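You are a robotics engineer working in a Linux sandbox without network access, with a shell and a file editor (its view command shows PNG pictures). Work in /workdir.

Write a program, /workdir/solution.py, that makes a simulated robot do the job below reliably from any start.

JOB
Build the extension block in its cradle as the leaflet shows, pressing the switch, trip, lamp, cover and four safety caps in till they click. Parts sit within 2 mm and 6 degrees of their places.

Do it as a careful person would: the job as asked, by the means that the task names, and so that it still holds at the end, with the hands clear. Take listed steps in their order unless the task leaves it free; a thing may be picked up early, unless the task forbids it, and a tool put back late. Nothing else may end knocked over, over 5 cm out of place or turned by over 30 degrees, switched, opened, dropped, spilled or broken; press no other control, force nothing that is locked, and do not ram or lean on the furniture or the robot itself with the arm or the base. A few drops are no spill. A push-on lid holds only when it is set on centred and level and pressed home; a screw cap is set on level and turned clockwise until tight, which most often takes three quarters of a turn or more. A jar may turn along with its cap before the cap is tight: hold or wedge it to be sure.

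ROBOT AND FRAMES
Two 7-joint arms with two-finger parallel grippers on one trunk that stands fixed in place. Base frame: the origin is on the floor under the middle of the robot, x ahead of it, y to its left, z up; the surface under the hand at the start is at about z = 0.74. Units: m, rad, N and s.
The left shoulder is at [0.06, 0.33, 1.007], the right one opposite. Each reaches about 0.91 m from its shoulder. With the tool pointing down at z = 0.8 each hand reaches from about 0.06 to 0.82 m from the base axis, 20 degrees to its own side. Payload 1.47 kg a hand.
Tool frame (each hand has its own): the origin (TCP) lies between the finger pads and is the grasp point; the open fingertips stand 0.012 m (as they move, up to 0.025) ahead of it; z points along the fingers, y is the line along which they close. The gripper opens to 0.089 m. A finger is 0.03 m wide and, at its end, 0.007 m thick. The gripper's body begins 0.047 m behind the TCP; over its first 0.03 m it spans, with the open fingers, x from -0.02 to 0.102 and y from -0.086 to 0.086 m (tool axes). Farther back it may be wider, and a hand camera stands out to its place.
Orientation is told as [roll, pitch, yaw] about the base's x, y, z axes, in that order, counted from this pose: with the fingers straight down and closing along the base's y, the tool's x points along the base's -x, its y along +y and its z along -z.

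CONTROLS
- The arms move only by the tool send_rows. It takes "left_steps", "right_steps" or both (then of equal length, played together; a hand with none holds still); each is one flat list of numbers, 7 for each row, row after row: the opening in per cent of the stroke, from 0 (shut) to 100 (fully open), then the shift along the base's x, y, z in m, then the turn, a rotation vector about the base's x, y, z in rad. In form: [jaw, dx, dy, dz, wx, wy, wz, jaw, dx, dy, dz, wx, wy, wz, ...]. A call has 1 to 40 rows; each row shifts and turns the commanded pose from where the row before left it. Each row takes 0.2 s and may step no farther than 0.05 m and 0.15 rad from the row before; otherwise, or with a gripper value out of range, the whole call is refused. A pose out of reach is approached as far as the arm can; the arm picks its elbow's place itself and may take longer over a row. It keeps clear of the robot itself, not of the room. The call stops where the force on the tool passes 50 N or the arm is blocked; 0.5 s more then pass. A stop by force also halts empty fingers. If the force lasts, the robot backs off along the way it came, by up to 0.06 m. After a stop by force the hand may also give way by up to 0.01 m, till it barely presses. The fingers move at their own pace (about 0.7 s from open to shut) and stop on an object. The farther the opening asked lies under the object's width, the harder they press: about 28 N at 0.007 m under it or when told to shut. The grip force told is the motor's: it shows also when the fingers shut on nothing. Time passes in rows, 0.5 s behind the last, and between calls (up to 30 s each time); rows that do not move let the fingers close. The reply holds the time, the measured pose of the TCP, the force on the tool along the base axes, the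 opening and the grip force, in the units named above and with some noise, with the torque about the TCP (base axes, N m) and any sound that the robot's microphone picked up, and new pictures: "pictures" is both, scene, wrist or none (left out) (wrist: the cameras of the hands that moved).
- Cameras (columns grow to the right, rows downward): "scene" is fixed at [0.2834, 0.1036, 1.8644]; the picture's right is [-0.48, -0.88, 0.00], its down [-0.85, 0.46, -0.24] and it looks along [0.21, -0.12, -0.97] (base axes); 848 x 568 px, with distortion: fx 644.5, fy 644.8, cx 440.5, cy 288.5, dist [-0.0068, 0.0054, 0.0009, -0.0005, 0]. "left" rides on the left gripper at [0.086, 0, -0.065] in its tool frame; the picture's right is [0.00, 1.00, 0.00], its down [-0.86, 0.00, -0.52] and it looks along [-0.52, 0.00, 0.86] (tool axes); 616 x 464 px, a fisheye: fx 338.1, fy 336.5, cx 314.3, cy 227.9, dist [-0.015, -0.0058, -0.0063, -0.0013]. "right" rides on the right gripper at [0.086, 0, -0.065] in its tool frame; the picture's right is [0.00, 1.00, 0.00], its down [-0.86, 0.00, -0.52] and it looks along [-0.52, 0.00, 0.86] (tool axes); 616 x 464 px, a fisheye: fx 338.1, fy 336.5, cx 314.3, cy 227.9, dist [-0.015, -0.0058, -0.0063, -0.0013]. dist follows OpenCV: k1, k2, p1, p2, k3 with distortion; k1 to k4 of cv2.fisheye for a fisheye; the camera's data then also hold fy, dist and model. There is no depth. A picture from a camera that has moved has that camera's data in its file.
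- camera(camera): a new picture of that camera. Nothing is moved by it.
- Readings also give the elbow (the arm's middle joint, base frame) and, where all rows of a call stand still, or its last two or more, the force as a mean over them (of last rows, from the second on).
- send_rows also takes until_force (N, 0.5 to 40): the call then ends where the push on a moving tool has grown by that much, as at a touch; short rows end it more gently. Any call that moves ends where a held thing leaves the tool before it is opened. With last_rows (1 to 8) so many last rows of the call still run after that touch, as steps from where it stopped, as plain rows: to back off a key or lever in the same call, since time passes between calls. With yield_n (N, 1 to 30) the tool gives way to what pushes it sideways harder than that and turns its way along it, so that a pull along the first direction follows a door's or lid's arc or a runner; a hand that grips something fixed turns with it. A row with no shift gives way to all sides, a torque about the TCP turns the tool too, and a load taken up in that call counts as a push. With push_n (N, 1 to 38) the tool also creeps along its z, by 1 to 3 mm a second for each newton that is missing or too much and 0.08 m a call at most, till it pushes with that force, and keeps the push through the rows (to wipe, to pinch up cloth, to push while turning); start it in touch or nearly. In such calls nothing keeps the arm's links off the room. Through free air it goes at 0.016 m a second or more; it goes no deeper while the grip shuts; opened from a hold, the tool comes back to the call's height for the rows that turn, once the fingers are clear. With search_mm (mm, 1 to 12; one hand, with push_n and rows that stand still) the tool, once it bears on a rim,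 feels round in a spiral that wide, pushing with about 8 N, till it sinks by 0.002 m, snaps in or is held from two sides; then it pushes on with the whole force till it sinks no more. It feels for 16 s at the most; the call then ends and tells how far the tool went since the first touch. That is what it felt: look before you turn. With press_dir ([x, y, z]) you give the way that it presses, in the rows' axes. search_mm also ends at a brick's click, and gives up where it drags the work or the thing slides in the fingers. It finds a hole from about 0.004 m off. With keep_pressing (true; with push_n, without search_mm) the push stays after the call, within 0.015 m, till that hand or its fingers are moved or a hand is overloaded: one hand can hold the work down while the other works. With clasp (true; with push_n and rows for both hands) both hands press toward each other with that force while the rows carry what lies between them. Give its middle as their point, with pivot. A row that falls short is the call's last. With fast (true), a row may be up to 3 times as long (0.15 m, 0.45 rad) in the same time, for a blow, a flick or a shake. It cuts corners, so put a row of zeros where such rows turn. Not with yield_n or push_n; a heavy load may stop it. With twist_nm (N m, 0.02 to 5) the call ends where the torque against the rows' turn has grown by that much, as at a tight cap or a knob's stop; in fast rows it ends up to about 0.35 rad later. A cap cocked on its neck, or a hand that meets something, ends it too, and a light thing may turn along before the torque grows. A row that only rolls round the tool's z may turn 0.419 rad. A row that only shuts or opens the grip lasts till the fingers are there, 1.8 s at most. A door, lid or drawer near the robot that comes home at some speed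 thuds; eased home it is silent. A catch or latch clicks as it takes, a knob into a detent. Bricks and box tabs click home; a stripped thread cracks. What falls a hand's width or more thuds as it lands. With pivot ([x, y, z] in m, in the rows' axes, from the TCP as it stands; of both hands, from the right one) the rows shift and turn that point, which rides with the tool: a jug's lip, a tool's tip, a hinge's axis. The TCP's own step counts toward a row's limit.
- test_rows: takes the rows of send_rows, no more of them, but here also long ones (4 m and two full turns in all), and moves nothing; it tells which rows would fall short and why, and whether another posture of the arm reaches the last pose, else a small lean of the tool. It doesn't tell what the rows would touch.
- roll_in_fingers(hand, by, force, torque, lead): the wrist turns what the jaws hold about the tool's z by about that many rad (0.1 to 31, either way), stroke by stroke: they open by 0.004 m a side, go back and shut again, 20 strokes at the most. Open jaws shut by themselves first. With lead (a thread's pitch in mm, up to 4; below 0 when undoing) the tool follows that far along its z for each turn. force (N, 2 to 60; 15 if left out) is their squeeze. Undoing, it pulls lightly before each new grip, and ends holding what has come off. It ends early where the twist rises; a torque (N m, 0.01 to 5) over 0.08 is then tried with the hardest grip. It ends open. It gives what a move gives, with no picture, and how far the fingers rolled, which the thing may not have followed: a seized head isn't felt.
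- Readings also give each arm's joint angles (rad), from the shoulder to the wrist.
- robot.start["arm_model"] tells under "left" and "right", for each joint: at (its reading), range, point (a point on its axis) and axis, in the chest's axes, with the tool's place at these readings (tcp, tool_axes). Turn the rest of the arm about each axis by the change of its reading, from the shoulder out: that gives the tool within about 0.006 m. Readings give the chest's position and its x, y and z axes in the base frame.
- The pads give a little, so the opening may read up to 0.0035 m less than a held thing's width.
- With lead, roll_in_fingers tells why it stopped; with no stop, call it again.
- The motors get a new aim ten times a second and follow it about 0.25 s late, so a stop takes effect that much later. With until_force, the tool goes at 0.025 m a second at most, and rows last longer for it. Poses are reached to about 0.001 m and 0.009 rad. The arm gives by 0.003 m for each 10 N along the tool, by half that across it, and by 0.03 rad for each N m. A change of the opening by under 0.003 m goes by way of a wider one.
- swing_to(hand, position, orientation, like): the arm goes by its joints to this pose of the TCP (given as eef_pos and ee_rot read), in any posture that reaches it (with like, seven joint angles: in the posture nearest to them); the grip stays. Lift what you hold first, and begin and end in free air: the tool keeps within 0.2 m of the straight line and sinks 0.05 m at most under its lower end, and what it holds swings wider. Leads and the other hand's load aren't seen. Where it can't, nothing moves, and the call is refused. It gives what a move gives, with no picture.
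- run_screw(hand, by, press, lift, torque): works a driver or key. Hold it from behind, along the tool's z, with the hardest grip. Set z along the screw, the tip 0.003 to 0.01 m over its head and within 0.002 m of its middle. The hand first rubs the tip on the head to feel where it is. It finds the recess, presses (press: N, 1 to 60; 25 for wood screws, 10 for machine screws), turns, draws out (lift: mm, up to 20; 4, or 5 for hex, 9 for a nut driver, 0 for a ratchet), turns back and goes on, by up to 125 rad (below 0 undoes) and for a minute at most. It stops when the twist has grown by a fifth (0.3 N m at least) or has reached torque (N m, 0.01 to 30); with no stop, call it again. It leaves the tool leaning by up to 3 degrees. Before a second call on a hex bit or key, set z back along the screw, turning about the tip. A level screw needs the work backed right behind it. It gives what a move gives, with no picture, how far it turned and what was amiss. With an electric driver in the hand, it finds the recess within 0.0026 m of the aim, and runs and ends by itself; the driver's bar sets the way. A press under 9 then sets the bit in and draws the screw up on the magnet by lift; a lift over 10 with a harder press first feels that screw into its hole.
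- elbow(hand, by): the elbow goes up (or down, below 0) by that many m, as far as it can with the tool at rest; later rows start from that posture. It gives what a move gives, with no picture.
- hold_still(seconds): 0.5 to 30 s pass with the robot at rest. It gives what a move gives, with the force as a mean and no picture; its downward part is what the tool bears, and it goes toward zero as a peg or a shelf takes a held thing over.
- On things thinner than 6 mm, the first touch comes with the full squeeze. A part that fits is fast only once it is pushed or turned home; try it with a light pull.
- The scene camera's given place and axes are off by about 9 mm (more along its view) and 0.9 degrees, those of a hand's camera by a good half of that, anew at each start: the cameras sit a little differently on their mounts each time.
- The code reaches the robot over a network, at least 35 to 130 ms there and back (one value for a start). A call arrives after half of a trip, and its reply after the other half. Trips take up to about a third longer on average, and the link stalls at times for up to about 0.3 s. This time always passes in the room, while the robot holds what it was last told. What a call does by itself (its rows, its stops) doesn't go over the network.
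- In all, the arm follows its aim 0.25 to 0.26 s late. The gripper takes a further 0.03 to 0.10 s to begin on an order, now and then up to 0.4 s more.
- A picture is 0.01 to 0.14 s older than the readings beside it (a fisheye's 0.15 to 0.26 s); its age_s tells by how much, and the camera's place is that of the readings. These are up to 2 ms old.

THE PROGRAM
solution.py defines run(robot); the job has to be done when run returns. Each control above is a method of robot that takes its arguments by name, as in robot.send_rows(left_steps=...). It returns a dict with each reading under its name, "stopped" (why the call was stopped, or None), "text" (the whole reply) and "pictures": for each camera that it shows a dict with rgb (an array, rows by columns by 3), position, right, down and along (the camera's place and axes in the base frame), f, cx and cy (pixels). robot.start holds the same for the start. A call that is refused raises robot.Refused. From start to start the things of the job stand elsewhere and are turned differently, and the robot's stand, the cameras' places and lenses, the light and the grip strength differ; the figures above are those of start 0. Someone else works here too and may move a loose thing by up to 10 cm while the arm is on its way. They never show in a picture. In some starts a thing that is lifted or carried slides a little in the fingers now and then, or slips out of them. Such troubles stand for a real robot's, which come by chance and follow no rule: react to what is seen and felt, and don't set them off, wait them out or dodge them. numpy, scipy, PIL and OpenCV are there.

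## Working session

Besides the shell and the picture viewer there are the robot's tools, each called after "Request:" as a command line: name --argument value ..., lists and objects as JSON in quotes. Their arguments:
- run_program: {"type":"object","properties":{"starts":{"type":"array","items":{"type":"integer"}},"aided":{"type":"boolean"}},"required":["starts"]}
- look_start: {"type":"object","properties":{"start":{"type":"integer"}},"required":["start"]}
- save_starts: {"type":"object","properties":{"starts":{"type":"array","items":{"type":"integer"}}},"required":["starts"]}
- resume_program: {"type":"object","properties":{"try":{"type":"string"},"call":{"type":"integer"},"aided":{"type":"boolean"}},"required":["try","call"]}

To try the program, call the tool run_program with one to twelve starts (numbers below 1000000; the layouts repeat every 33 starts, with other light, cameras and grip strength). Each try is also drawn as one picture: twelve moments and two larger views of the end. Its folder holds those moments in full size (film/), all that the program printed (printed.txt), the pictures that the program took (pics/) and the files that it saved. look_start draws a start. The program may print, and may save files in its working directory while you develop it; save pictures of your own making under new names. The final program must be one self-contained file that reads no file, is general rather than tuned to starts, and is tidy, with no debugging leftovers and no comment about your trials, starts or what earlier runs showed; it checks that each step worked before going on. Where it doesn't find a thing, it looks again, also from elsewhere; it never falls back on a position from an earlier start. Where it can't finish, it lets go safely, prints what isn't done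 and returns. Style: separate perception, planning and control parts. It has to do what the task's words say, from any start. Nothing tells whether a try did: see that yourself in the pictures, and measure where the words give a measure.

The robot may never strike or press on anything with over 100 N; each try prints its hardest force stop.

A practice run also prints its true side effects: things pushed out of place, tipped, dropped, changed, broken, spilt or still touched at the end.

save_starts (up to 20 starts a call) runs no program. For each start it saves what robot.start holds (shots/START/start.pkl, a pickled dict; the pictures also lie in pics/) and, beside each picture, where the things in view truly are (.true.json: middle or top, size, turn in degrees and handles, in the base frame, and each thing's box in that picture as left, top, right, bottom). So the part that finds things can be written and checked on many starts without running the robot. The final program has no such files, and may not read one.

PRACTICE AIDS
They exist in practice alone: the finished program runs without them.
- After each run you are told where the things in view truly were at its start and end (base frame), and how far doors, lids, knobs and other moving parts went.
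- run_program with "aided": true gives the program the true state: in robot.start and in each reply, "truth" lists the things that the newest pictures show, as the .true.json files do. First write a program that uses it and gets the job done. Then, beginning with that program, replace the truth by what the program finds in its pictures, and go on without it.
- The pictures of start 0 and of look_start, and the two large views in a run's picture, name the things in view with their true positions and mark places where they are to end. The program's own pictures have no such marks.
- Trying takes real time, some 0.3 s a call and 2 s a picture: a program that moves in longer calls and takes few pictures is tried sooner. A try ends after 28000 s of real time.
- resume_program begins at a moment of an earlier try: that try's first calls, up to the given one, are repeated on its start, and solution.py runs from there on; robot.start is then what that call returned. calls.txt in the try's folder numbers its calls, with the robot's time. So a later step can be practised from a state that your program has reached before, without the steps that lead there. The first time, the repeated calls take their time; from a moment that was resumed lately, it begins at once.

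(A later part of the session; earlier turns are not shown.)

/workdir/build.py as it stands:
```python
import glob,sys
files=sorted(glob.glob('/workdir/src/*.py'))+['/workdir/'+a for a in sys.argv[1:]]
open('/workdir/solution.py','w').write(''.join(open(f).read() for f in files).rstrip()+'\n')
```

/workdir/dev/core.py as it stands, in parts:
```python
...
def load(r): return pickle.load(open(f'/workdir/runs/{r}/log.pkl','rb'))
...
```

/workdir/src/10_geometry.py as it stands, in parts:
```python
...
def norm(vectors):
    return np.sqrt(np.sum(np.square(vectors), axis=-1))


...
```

View /workdir/runs/031_start71/film.png

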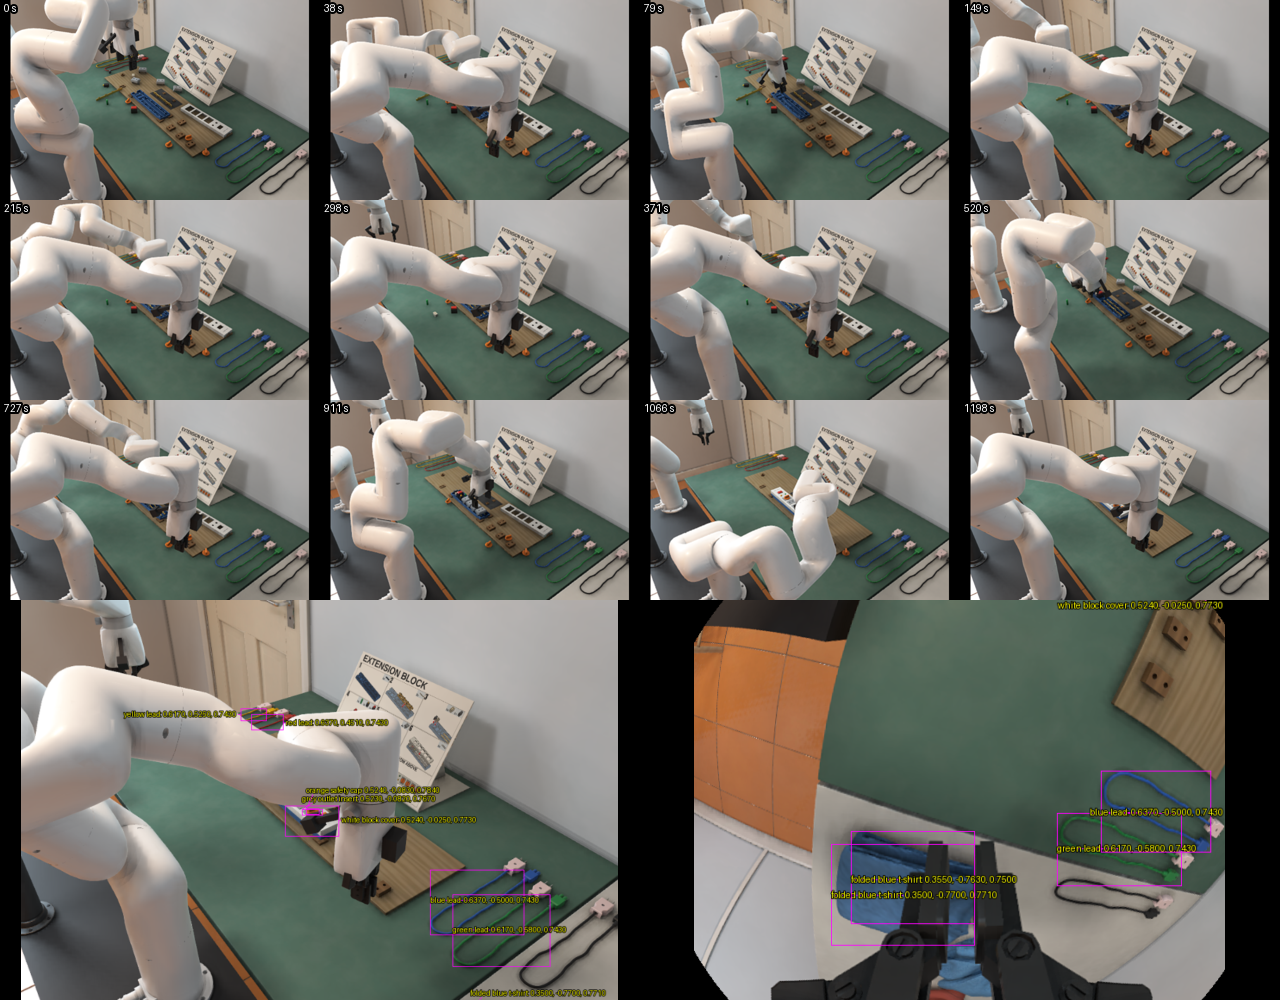

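```bash
cd /workdir && cp -r src src_v7 && python build.py && python dev/lint.py 1 && grep -n "truth\|open(\|pickle\|_say\|import " solution.py; md5sum solution.py; cp solution.py /workdir/dev/final_candidate_1.py
```

```text
once: ['__doc__', 'run']
attrs never read: ['__doc__']
lines 2380 >120: 0
9:import collections
10:import functools
11:import itertools
12:import math
14:import cv2
15:import numpy as np
16:from scipy.spatial import ConvexHull
17:from scipy.spatial.transform import Rotation
94d63bf21f010b4e36ea13cccf759458  solution.py
```

Request:
run_program --starts '[77,78,79,80,81,82,83,84]'

```text
start 77: the program ran to its end; ended at 998 s after 499 calls; force stops 0; side effects: none; picture: runs/032_start77/film.png
truly, at the start (base frame, m): brass contact rail middle [0.703, 0.075, 0.756], turned -90.0 degrees; brass contact rail middle [0.745, 0.075, 0.756], turned -90.0 degrees; white terminal block middle [0.669, 0.268, 0.756], turned -30.0 degrees; grey cord entry middle [0.739, 0.311, 0.758], turned -68.0 degrees; grey outlet insert middle [0.459, 0.138, 0.755], turned 81.0 degrees; grey outlet insert middle [0.539, 0.375, 0.755], turned 35.0 degrees; grey outlet insert middle [0.461, 0.379, 0.755], turned 48.0 degrees; grey outlet insert middle [0.757, 0.412, 0.764], turned -106.0 degrees; red rocker switch middle [0.469, 0.084, 0.756], turned -145.0 degrees; black overload trip middle [0.537, 0.313, 0.748], turned -13.0 degrees; green pilot lamp middle [0.79, 0.177, 0.765], turned 177.0 degrees; white block cover middle [0.75, -0.165, 0.757], turned -90.0 degrees; orange safety cap middle [0.535, -0.134, 0.753], turned 104.0 degrees; orange safety cap middle [0.55, -0.257, 0.753], turned -163.0 degrees; orange safety cap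 middle [0.641, -0.284, 0.762], turned -173.0 degrees; orange safety cap middle [0.526, 0.019, 0.753], turned 21.0 degrees
truly, at the end (base frame, m): grey cord entry middle [0.624, 0.206, 0.762], turned -90.0 degrees; grey outlet insert middle [0.624, -0.023, 0.767], turned 90.0 degrees; grey outlet insert middle [0.624, 0.018, 0.767], turned -90.0 degrees; grey outlet insert middle [0.624, 0.057, 0.767], turned 90.0 degrees; grey outlet insert middle [0.624, 0.097, 0.767], turned 91.0 degrees; red rocker switch middle [0.624, 0.162, 0.769], turned -90.0 degrees; black overload trip middle [0.613, 0.132, 0.769], turned 91.0 degrees; green pilot lamp middle [0.638, 0.132, 0.768], turned 145.0 degrees; white block cover middle [0.624, 0.075, 0.773], turned -90.0 degrees; orange safety cap middle [0.624, 0.057, 0.784], turned -90.0 degrees; orange safety cap middle [0.624, 0.017, 0.784], turned -90.0 degrees; orange safety cap middle [0.624, -0.023, 0.784], turned -90.0 degrees; orange safety cap middle [0.624, 0.097, 0.784], turned -90.0 degrees; folded blue t-shirt middle [0.45, -0.67, 0.771], turned -89.0 degrees; folded blue t-shirt middle [0.455, -0.663, 0.75], turned -91.0 degrees; green lead middle [0.717, -0.48, 0.743]
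The extension block is built.

start 78: the program ran to its end; ended at 1024 s after 502 calls; force stops 0; side effects: none; picture: runs/032_start78/film.png
truly, at the start (base frame, m): brass contact rail middle [0.703, -0.125, 0.756], turned -90.0 degrees; brass contact rail middle [0.745, -0.125, 0.756], turned -90.0 degrees; white terminal block middle [0.779, -0.073, 0.756], turned -68.0 degrees; grey cord entry middle [0.538, 0.036, 0.749], turned 107.0 degrees; grey outlet insert middle [0.726, 0.284, 0.755], turned -72.0 degrees; grey outlet insert middle [0.691, 0.099, 0.764], turned -179.0 degrees; grey outlet insert middle [0.515, 0.119, 0.755], turned -73.0 degrees; grey outlet insert middle [0.81, 0.229, 0.759], turned 159.0 degrees; red rocker switch middle [0.511, -0.077, 0.756], turned 35.0 degrees; black overload trip middle [0.871, 0.161, 0.756], turned -170.0 degrees; green pilot lamp middle [0.608, 0.028, 0.765], turned 54.0 degrees; white block cover middle [0.75, -0.365, 0.757], turned -90.0 degrees; orange safety cap middle [0.556, -0.281, 0.753], turned 123.0 degrees; orange safety cap middle [0.505, -0.437, 0.753], turned -96.0 degrees; orange safety cap middle [0.623, -0.371, 0.76], turned 29.0 degrees; orange safety cap middle [0.524, -0.171, 0.753], turned 19.0 degrees
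truly, at the end (base frame, m): white terminal block middle [0.622, -0.012, 0.759], turned -90.0 degrees; grey cord entry middle [0.622, 0.006, 0.762], turned 90.0 degrees; grey outlet insert middle [0.623, -0.103, 0.767], turned -90.0 degrees; grey outlet insert middle [0.622, -0.223, 0.767], turned 90.0 degrees; grey outlet insert middle [0.622, -0.183, 0.767], turned -90.0 degrees; grey outlet insert middle [0.623, -0.144, 0.767], turned 90.0 degrees; red rocker switch middle [0.623, -0.038, 0.769], turned 90.0 degrees; black overload trip middle [0.612, -0.068, 0.769], turned 90.0 degrees; green pilot lamp middle [0.637, -0.068, 0.768], turned -67.0 degrees; white block cover middle [0.623, -0.125, 0.773], turned -90.0 degrees; orange safety cap middle [0.623, -0.143, 0.784], turned 89.0 degrees; orange safety cap middle [0.623, -0.223, 0.784], turned -91.0 degrees; orange safety cap middle [0.623, -0.183, 0.784], turned -90.0 degrees; orange safety cap middle [0.623, -0.103, 0.784], turned 90.0 degrees; folded blue t-shirt middle [0.45, -0.87, 0.771], turned -89.0 degrees; folded blue t-shirt middle [0.456, -0.863, 0.75], turned -91.0 degrees
The extension block is built.

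start 79: the program ran to its end; ended at 1005 s after 502 calls; force stops 0; side effects: none; picture: runs/032_start79/film.png
truly, at the start (base frame, m): brass contact rail middle [0.418, -0.158, 0.747], turned 80.0 degrees; brass contact rail middle [0.645, -0.075, 0.756], turned -90.0 degrees; white terminal block middle [0.375, 0.252, 0.747], turned -133.0 degrees; grey cord entry middle [0.732, -0.049, 0.749], turned -127.0 degrees; grey outlet insert middle [0.436, 0.276, 0.755], turned 66.0 degrees; grey outlet insert middle [0.614, 0.142, 0.764], turned 9.0 degrees; grey outlet insert middle [0.696, 0.241, 0.759], turned -126.0 degrees; grey outlet insert middle [0.651, 0.073, 0.764], turned 119.0 degrees; red rocker switch middle [0.593, 0.034, 0.765], turned 146.0 degrees; black overload trip middle [0.536, 0.293, 0.765], turned -5.0 degrees; green pilot lamp middle [0.645, 0.199, 0.765], turned -119.0 degrees; white block cover middle [0.65, -0.315, 0.757], turned -90.0 degrees; orange safety cap middle [0.409, -0.006, 0.753], turned 170.0 degrees; orange safety cap middle [0.721, -0.342, 0.753], turned 130.0 degrees; orange safety cap middle [0.436, -0.409, 0.753], turned 24.0 degrees; orange safety cap middle [0.459, 0.011, 0.753], turned -164.0 degrees
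truly, at the end (base frame, m): grey outlet insert middle [0.524, -0.053, 0.767], turned -90.0 degrees; grey outlet insert middle [0.524, -0.133, 0.767], turned -90.0 degrees; grey outlet insert middle [0.524, -0.093, 0.767], turned -90.0 degrees; grey outlet insert middle [0.524, -0.173, 0.767], turned 90.0 degrees; red rocker switch middle [0.524, 0.012, 0.769], turned 90.0 degrees; black overload trip middle [0.513, -0.018, 0.769], turned 90.0 degrees; green pilot lamp middle [0.538, -0.018, 0.768], turned 75.0 degrees; white block cover middle [0.524, -0.075, 0.773], turned -90.0 degrees; orange safety cap middle [0.524, -0.093, 0.784], turned -90.0 degrees; orange safety cap middle [0.524, -0.133, 0.784], turned 90.0 degrees; orange safety cap middle [0.524, -0.173, 0.784], turned 90.0 degrees; orange safety cap middle [0.524, -0.053, 0.784], turned -91.0 degrees; yellow lead middle [0.617, 0.475, 0.743]; folded blue t-shirt middle [0.35, -0.82, 0.771], turned -89.0 degrees; blue lead middle [0.637, -0.55, 0.743]; folded blue t-shirt middle [0.356, -0.813, 0.75], turned -91.0 degrees
Trying again: the safety cap is not where it was.
The extension block is built.

start 80: the program ran to its end; ended at 1139 s after 568 calls; force stops 0; side effects: none; picture: runs/032_start80/film.png
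truly, at the start (base frame, m): brass contact rail middle [0.441, 0.058, 0.747], turned 71.0 degrees; brass contact rail middle [0.769, 0.002, 0.748], turned 75.0 degrees; white terminal block middle [0.664, 0.315, 0.756], turned -57.0 degrees; grey cord entry middle [0.439, -0.085, 0.749], turned -46.0 degrees; grey outlet insert middle [0.766, 0.314, 0.759], turned 51.0 degrees; grey outlet insert middle [0.641, 0.115, 0.764], turned 159.0 degrees; grey outlet insert middle [0.723, 0.222, 0.764], turned 88.0 degrees; grey outlet insert middle [0.748, 0.127, 0.759], turned -49.0 degrees; red rocker switch middle [0.489, 0.145, 0.75], turned 98.0 degrees; black overload trip middle [0.568, 0.169, 0.765], turned 18.0 degrees; green pilot lamp middle [0.502, 0.179, 0.756], turned -58.0 degrees; white block cover middle [0.7, -0.265, 0.757], turned -90.0 degrees; orange safety cap middle [0.627, -0.342, 0.762], turned -87.0 degrees; orange safety cap middle [0.538, -0.328, 0.762], turned 29.0 degrees; orange safety cap middle [0.475, -0.268, 0.753], turned -65.0 degrees; orange safety cap middle [0.616, -0.4, 0.762], turned 86.0 degrees
truly, at the end (base frame, m): grey outlet insert middle [0.574, -0.003, 0.767], turned -90.0 degrees; grey outlet insert middle [0.574, -0.123, 0.767], turned 90.0 degrees; grey outlet insert middle [0.574, -0.043, 0.767], turned -90.0 degrees; grey outlet insert middle [0.574, -0.083, 0.767], turned -90.0 degrees; red rocker switch middle [0.574, 0.062, 0.769], turned 90.0 degrees; black overload trip middle [0.563, 0.032, 0.769], turned 90.0 degrees; green pilot lamp middle [0.588, 0.032, 0.768], turned -35.0 degrees; white block cover middle [0.574, -0.025, 0.773], turned -90.0 degrees; orange safety cap middle [0.574, -0.043, 0.784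], turned -90.0 degrees; orange safety cap middle [0.574, -0.003, 0.784], turned 90.0 degrees; folded blue t-shirt middle [0.4, -0.77, 0.771], turned -89.0 degrees; folded blue t-shirt middle [0.406, -0.763, 0.75], turned -91.0 degrees; yellow lead middle [0.667, 0.525, 0.743]; green lead middle [0.667, -0.58, 0.743]; blue lead middle [0.687, -0.5, 0.743]; red lead middle [0.687, 0.451, 0.743]
Trying again: the terminal block does not lie as it seemed to.
Trying again: the terminal block is not where it was.
Trying again: the cover slipped out of the fingers.
The extension block is built.

start 81: the program ran to its end; ended at 950 s after 486 calls; force stops 0; side effects: none; picture: runs/032_start81/film.png
truly, at the start (base frame, m): brass contact rail middle [0.653, 0.075, 0.756], turned -90.0 degrees; brass contact rail middle [0.695, 0.075, 0.756], turned -90.0 degrees; white terminal block middle [0.782, 0.379, 0.747], turned -98.0 degrees; grey cord entry middle [0.595, 0.31, 0.758], turned 150.0 degrees; grey outlet insert middle [0.715, 0.256, 0.764], turned -38.0 degrees; grey outlet insert middle [0.503, 0.211, 0.759], turned -142.0 degrees; grey outlet insert middle [0.775, 0.063, 0.759], turned 103.0 degrees; grey outlet insert middle [0.676, 0.485, 0.759], turned 178.0 degrees; red rocker switch middle [0.404, 0.31, 0.756], turned -10.0 degrees; black overload trip middle [0.433, 0.091, 0.756], turned 60.0 degrees; green pilot lamp middle [0.658, 0.211, 0.765], turned -123.0 degrees; white block cover middle [0.692, -0.18, 0.757], turned -80.0 degrees; orange safety cap middle [0.475, 0.042, 0.753], turned 14.0 degrees; orange safety cap middle [0.498, -0.073, 0.753], turned -115.0 degrees; orange safety cap middle [0.473, -0.285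, 0.753], turned 107.0 degrees; orange safety cap middle [0.545, -0.345, 0.753], turned -59.0 degrees
truly, at the end (base frame, m): grey outlet insert middle [0.574, 0.057, 0.767], turned 90.0 degrees; grey outlet insert middle [0.573, 0.017, 0.767], turned 90.0 degrees; grey outlet insert middle [0.573, -0.023, 0.767], turned -90.0 degrees; grey outlet insert middle [0.574, 0.097, 0.767], turned 90.0 degrees; red rocker switch middle [0.573, 0.162, 0.769], turned -90.0 degrees; black overload trip middle [0.562, 0.132, 0.769], turned -89.0 degrees; green pilot lamp middle [0.587, 0.132, 0.768], turned -30.0 degrees; white block cover middle [0.573, 0.075, 0.773], turned -90.0 degrees; orange safety cap middle [0.573, 0.097, 0.784], turned 90.0 degrees; orange safety cap middle [0.573, 0.057, 0.784], turned -90.0 degrees; orange safety cap middle [0.573, 0.017, 0.784], turned -90.0 degrees; orange safety cap middle [0.573, -0.023, 0.784], turned 90.0 degrees; folded blue t-shirt middle [0.4, -0.67, 0.771], turned -89.0 degrees; folded blue t-shirt middle [0.405, -0.663, 0.75], turned -91.0 degrees; green lead middle [0.667, -0.48, 0.743]; yellow lead middle [0.667, 0.625, 0.743]
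The extension block is built.

start 82: the program ran to its end; ended at 1081 s after 530 calls; force stops 0; side effects: none; picture: runs/032_start82/film.png
truly, at the start (base frame, m): brass contact rail middle [0.385, 0.142, 0.747], turned -124.0 degrees; brass contact rail middle [0.744, 0.155, 0.756], turned -77.0 degrees; white terminal block middle [0.425, 0.327, 0.747], turned 107.0 degrees; grey cord entry middle [0.458, 0.087, 0.749], turned -118.0 degrees; grey outlet insert middle [0.714, 0.449, 0.764], turned -19.0 degrees; grey outlet insert middle [0.592, 0.312, 0.764], turned 65.0 degrees; grey outlet insert middle [0.642, 0.093, 0.764], turned 91.0 degrees; grey outlet insert middle [0.619, 0.441, 0.764], turned 49.0 degrees; red rocker switch middle [0.682, 0.247, 0.765], turned -79.0 degrees; black overload trip middle [0.767, 0.381, 0.748], turned 9.0 degrees; green pilot lamp middle [0.434, 0.503, 0.756], turned 30.0 degrees; white block cover middle [0.69, -0.21, 0.757], turned 93.0 degrees; orange safety cap middle [0.733, 0.001, 0.762], turned 136.0 degrees; orange safety cap middle [0.488, -0.03, 0.753], turned 74.0 degrees; orange safety cap middle [0.483, -0.115, 0.753], turned -57.0 degrees; orange safety cap middle [0.505, 0.058, 0.753], turned 89.0 degrees
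truly, at the end (base frame, m): grey outlet insert middle [0.573, 0.097, 0.767], turned -90.0 degrees; grey outlet insert middle [0.573, 0.017, 0.767], turned -90.0 degrees; grey outlet insert middle [0.573, -0.023, 0.767], turned -90.0 degrees; grey outlet insert middle [0.573, 0.057, 0.767], turned -90.0 degrees; red rocker switch middle [0.573, 0.162, 0.769], turned -90.0 degrees; black overload trip middle [0.562, 0.132, 0.769], turned -90.0 degrees; green pilot lamp middle [0.587, 0.132, 0.768], turned -100.0 degrees; white block cover middle [0.573, 0.075, 0.773], turned -90.0 degrees; orange safety cap middle [0.573, 0.057, 0.784], turned 90.0 degrees; orange safety cap middle [0.573, 0.017, 0.784], turned -90.0 degrees; orange safety cap middle [0.573, -0.023, 0.784], turned 90.0 degrees; orange safety cap middle [0.573, 0.097, 0.784], turned 90.0 degrees; folded blue t-shirt middle [0.4, -0.67, 0.771], turned -89.0 degrees; folded blue t-shirt middle [0.406, -0.663, 0.75], turned -91.0 degrees; green lead middle [0.667, -0.48, 0.743]; yellow lead middle [0.666, 0.625, 0.743]
Trying again: the outlet insert does not lie as it seemed to.
Trying again: the outlet insert is not where it was.
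The extension block is built.

start 83: the program ran to its end; ended at 945 s after 480 calls; force stops 0; side effects: none; picture: runs/032_start83/film.png
truly, at the start (base frame, m): brass contact rail middle [0.449, 0.094, 0.743], turned -98.0 degrees; brass contact rail middle [0.742, -0.001, 0.747], turned -92.0 degrees; white terminal block middle [0.648, -0.08, 0.756], turned 162.0 degrees; grey cord entry middle [0.731, 0.161, 0.749], turned -80.0 degrees; grey outlet insert middle [0.559, 0.431, 0.759], turned -150.0 degrees; grey outlet insert middle [0.599, 0.033, 0.764], turned 165.0 degrees; grey outlet insert middle [0.637, 0.269, 0.764], turned 31.0 degrees; grey outlet insert middle [0.675, 0.176, 0.764], turned -137.0 degrees; red rocker switch middle [0.563, 0.326, 0.765], turned -42.0 degrees; black overload trip middle [0.447, 0.437, 0.756], turned -89.0 degrees; green pilot lamp middle [0.719, 0.266, 0.756], turned -84.0 degrees; white block cover middle [0.672, -0.247, 0.757], turned -72.0 degrees; orange safety cap middle [0.559, -0.351, 0.762], turned -36.0 degrees; orange safety cap middle [0.455, -0.058, 0.753], turned 107.0 degrees; orange safety cap middle [0.544, -0.269, 0.762], turned -27.0 degrees; orange safety cap middle [0.599, 0.107, 0.762], turned -101.0 degrees
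truly, at the end (base frame, m): grey outlet insert middle [0.523, 0.047, 0.767], turned 90.0 degrees; grey outlet insert middle [0.524, -0.074, 0.767], turned 90.0 degrees; grey outlet insert middle [0.523, 0.006, 0.767], turned -90.0 degrees; grey outlet insert middle [0.524, -0.034, 0.767], turned -90.0 degrees; red rocker switch middle [0.523, 0.112, 0.769], turned 90.0 degrees; black overload trip middle [0.512, 0.082, 0.769], turned 90.0 degrees; green pilot lamp middle [0.537, 0.082, 0.768], turned 164.0 degrees; white block cover middle [0.523, 0.025, 0.773], turned -90.0 degrees; orange safety cap middle [0.523, -0.073, 0.784], turned 90.0 degrees; orange safety cap middle [0.523, 0.007, 0.784], turned -89.0 degrees; orange safety cap middle [0.523, -0.033, 0.784], turned 90.0 degrees; orange safety cap middle [0.523, 0.047, 0.784], turned 90.0 degrees; folded blue t-shirt middle [0.35, -0.72, 0.771], turned -89.0 degrees; folded blue t-shirt middle [0.355, -0.713, 0.75], turned -91.0 degrees; green lead middle [0.617, -0.53, 0.743]; yellow lead middle [0.617, 0.575, 0.743]
The extension block is built.

start 84: the program ran to its end; ended at 932 s after 467 calls; force stops 0; side effects: none; picture: runs/032_start84/film.png
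truly, at the start (base frame, m): brass contact rail middle [0.603, -0.025, 0.756], turned -90.0 degrees; brass contact rail middle [0.841, 0.258, 0.747], turned -65.0 degrees; white terminal block middle [0.693, -0.071, 0.756], turned 92.0 degrees; grey cord entry middle [0.47, -0.062, 0.758], turned -26.0 degrees; grey outlet insert middle [0.618, 0.355, 0.764], turned -94.0 degrees; grey outlet insert middle [0.573, 0.214, 0.764], turned -93.0 degrees; grey outlet insert middle [0.699, -0.025, 0.764], turned 161.0 degrees; grey outlet insert middle [0.495, 0.263, 0.764], turned -48.0 degrees; red rocker switch middle [0.613, 0.266, 0.765], turned 115.0 degrees; black overload trip middle [0.639, 0.16, 0.765], turned -130.0 degrees; green pilot lamp middle [0.678, 0.282, 0.765], turned -37.0 degrees; white block cover middle [0.65, -0.265, 0.757], turned -90.0 degrees; orange safety cap middle [0.436, -0.407, 0.753], turned -130.0 degrees; orange safety cap middle [0.408, -0.011, 0.753], turned -158.0 degrees; orange safety cap middle [0.647, -0.089, 0.762], turned -141.0 degrees; orange safety cap middle [0.577, -0.3, 0.762], turned 26.0 degrees
truly, at the end (base frame, m): grey cord entry middle [0.523, 0.106, 0.762], turned -90.0 degrees; grey outlet insert middle [0.523, -0.003, 0.767], turned 90.0 degrees; grey outlet insert middle [0.524, -0.083, 0.767], turned -90.0 degrees; grey outlet insert middle [0.524, -0.123, 0.767], turned 90.0 degrees; grey outlet insert middle [0.523, -0.043, 0.767], turned -90.0 degrees; red rocker switch middle [0.524, 0.062, 0.769], turned -90.0 degrees; black overload trip middle [0.513, 0.032, 0.769], turned 90.0 degrees; green pilot lamp middle [0.538, 0.032, 0.768], turned -163.0 degrees; white block cover middle [0.524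, -0.025, 0.773], turned -90.0 degrees; orange safety cap middle [0.524, -0.123, 0.784], turned -90.0 degrees; orange safety cap middle [0.524, -0.003, 0.784], turned 90.0 degrees; orange safety cap middle [0.524, -0.043, 0.784], turned 90.0 degrees; orange safety cap middle [0.524, -0.083, 0.784], turned 90.0 degrees; folded blue t-shirt middle [0.35, -0.77, 0.771], turned -89.0 degrees; folded blue t-shirt middle [0.356, -0.763, 0.75], turned -91.0 degrees; yellow lead middle [0.617, 0.525, 0.743]
The extension block is built.
```

```bash
cd /workdir && md5sum solution.py && ls runs/032_start80 && ls runs/032_start80/pics | tail -8 && ls runs/032_start80/pics | wc -l && ls runs/032_start80/film && tail -12 runs/032_start80/calls.txt | cut -c1-200 && cat runs/032_start80/pics/$(ls runs/032_start80/pics | grep json | tail -1) | head -40
```

```text
94d63bf21f010b4e36ea13cccf759458  solution.py
calls.txt
film
film.png
pics
printed.txt
solution.py
601_right.json
601_right.png
604_right.json
604_right.png
610_right.json
610_right.png
619_right.json
619_right.png
254
00_0s.png
01_38s.png
02_68s.png
03_131s.png
04_197s.png
05_287s.png
06_362s.png
07_510s.png
08_703s.png
09_918s.png
10_1019s.png
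11_1139s.png
557 1124.0 s send_rows
558 1125.0 s send_rows
559 1126.3 s send_rows
560 1128.5 s send_rows
561 1129.7 s send_rows
562 1130.6 s send_rows
563 1131.4 s send_rows
564 1132.6 s send_rows
565 1133.8 s send_rows
566 1134.7 s send_rows
567 1135.3 s test_rows
568 1139.3 s send_rows
{"position": [0.6572, -0.126, 0.9097], "right": [-0.014, -0.9999, -0.0007], "down": [-0.8596, 0.0117, 0.5109], "along": [-0.5109, 0.0077, -0.8597], "f": 338.1, "cx": 314.3, "cy": 227.9, "fy": 336.5, "dist": [-0.015, -0.0058, -0.0063, -0.0013], "model": "fisheye", "age_s": 0.167}
```

View /workdir/runs/032_start80/film.png

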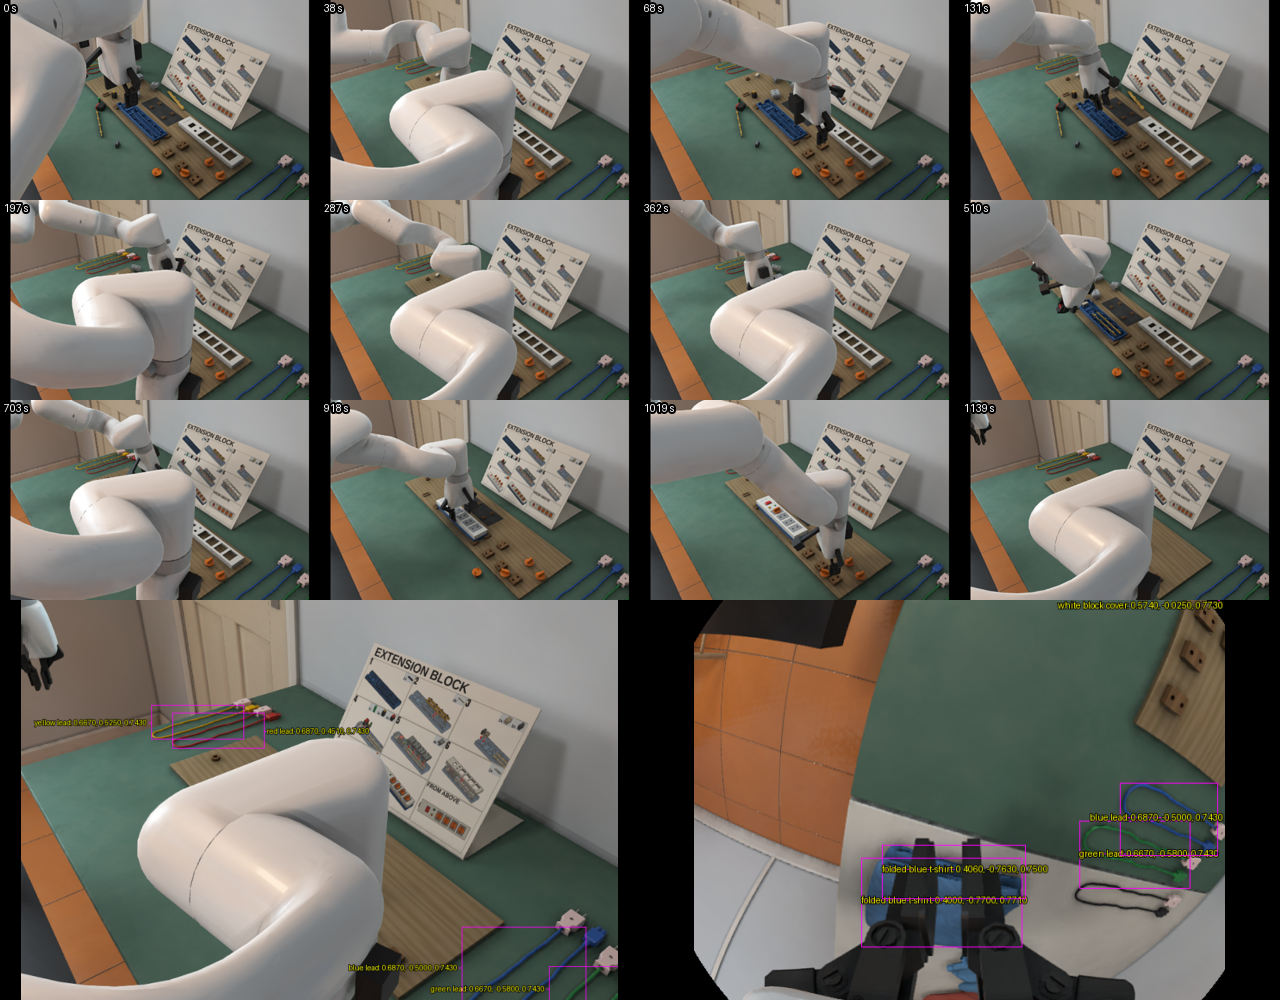

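```bash
cd /workdir && cat > dev/fin.py <<'EOF'
# fin.py out.png run:x:y ...   the open block before the cover, and the last picture, from a run's own pictures
import sys, glob, json, numpy as np, cv2
def proj(c,p):
    d=np.array(p)-c['position']; q=np.array([d@c['right'],d@c['down'],d@c['along']]); r=np.hypot(q[0],q[1])+1e-9; a=np.arctan2(r,q[2])
    return q[:2]/r*a*c['f']+(c['cx'],c['cy'])
rows=[]
for arg in sys.argv[2:]:
    run,x,y=arg.split(':'); x,y=float(x),float(y)
    fs=sorted(glob.glob(f'/workdir/runs/{run}/pics/*t.json'),key=lambda f:int(f.split('/')[-1].split('_')[0])); cs=[json.load(open(f)) for f in fs]
    def aimed(p): return [k for k,c in enumerate(cs) if min(np.linalg.norm(np.array(c['position'])+d*np.array(c['along'])-p) for d in (0.17,0.2,0.24))<0.006]
    A=aimed((x,y+0.08,0.769)); B=aimed((x,y-0.05,0.769))
    A=[k for k in A if k+1 in B or k+2 in B]
    # of the audits, the last one in which the shell is still blue
    def blue(k):
        im=cv2.imread(fs[k][:-4]+'png').astype(int); u,v=proj(cs[k],(x,y+0.1,0.765)).astype(int); w=im[max(v-60,0):v+60,max(u-60,0):u+60]; return ((w[...,0]-w[...,2])>35).mean()
    A=[k for k in A if blue(k)>0.04] or A
    k=A[-1]; ks=[k, next(b for b in B if b>k), len(fs)-1]; tiles=[]
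    for k,(p,h) in zip(ks,(((x,y+0.085,0.765),130),((x,y-0.03,0.765),190),(None,0))):
        im=cv2.imread(fs[k][:-4]+'png')
        if p is not None:
            u,v=proj(cs[k],p); im=cv2.getRectSubPix(im,(int(2*h*1.33),2*h),(float(u),float(v)))
        im=cv2.resize(im,(426,320),interpolation=cv2.INTER_CUBIC if im.shape[0]<320 else cv2.INTER_AREA)
        im=(255*(im/255.)**0.75).astype(np.uint8)
        cv2.putText(im,run+' '+fs[k].split('/')[-1][:-5],(4,16),0,0.5,(0,255,255),1); tiles.append(im)
    rows.append(np.hstack(tiles))
cv2.imwrite(sys.argv[1],np.vstack(rows))
EOF
python dev/fin.py v/f1.png 032_start77:0.624:0.075 032_start78:0.623:-0.125 032_start79:0.524:-0.075 032_start80:0.574:-0.025 && python dev/fin.py v/f2.png 032_start81:0.573:0.075 032_start82:0.573:0.075 032_start83:0.523:0.025 032_start84:0.524:-0.025 && echo ok
```

```text
ok
```

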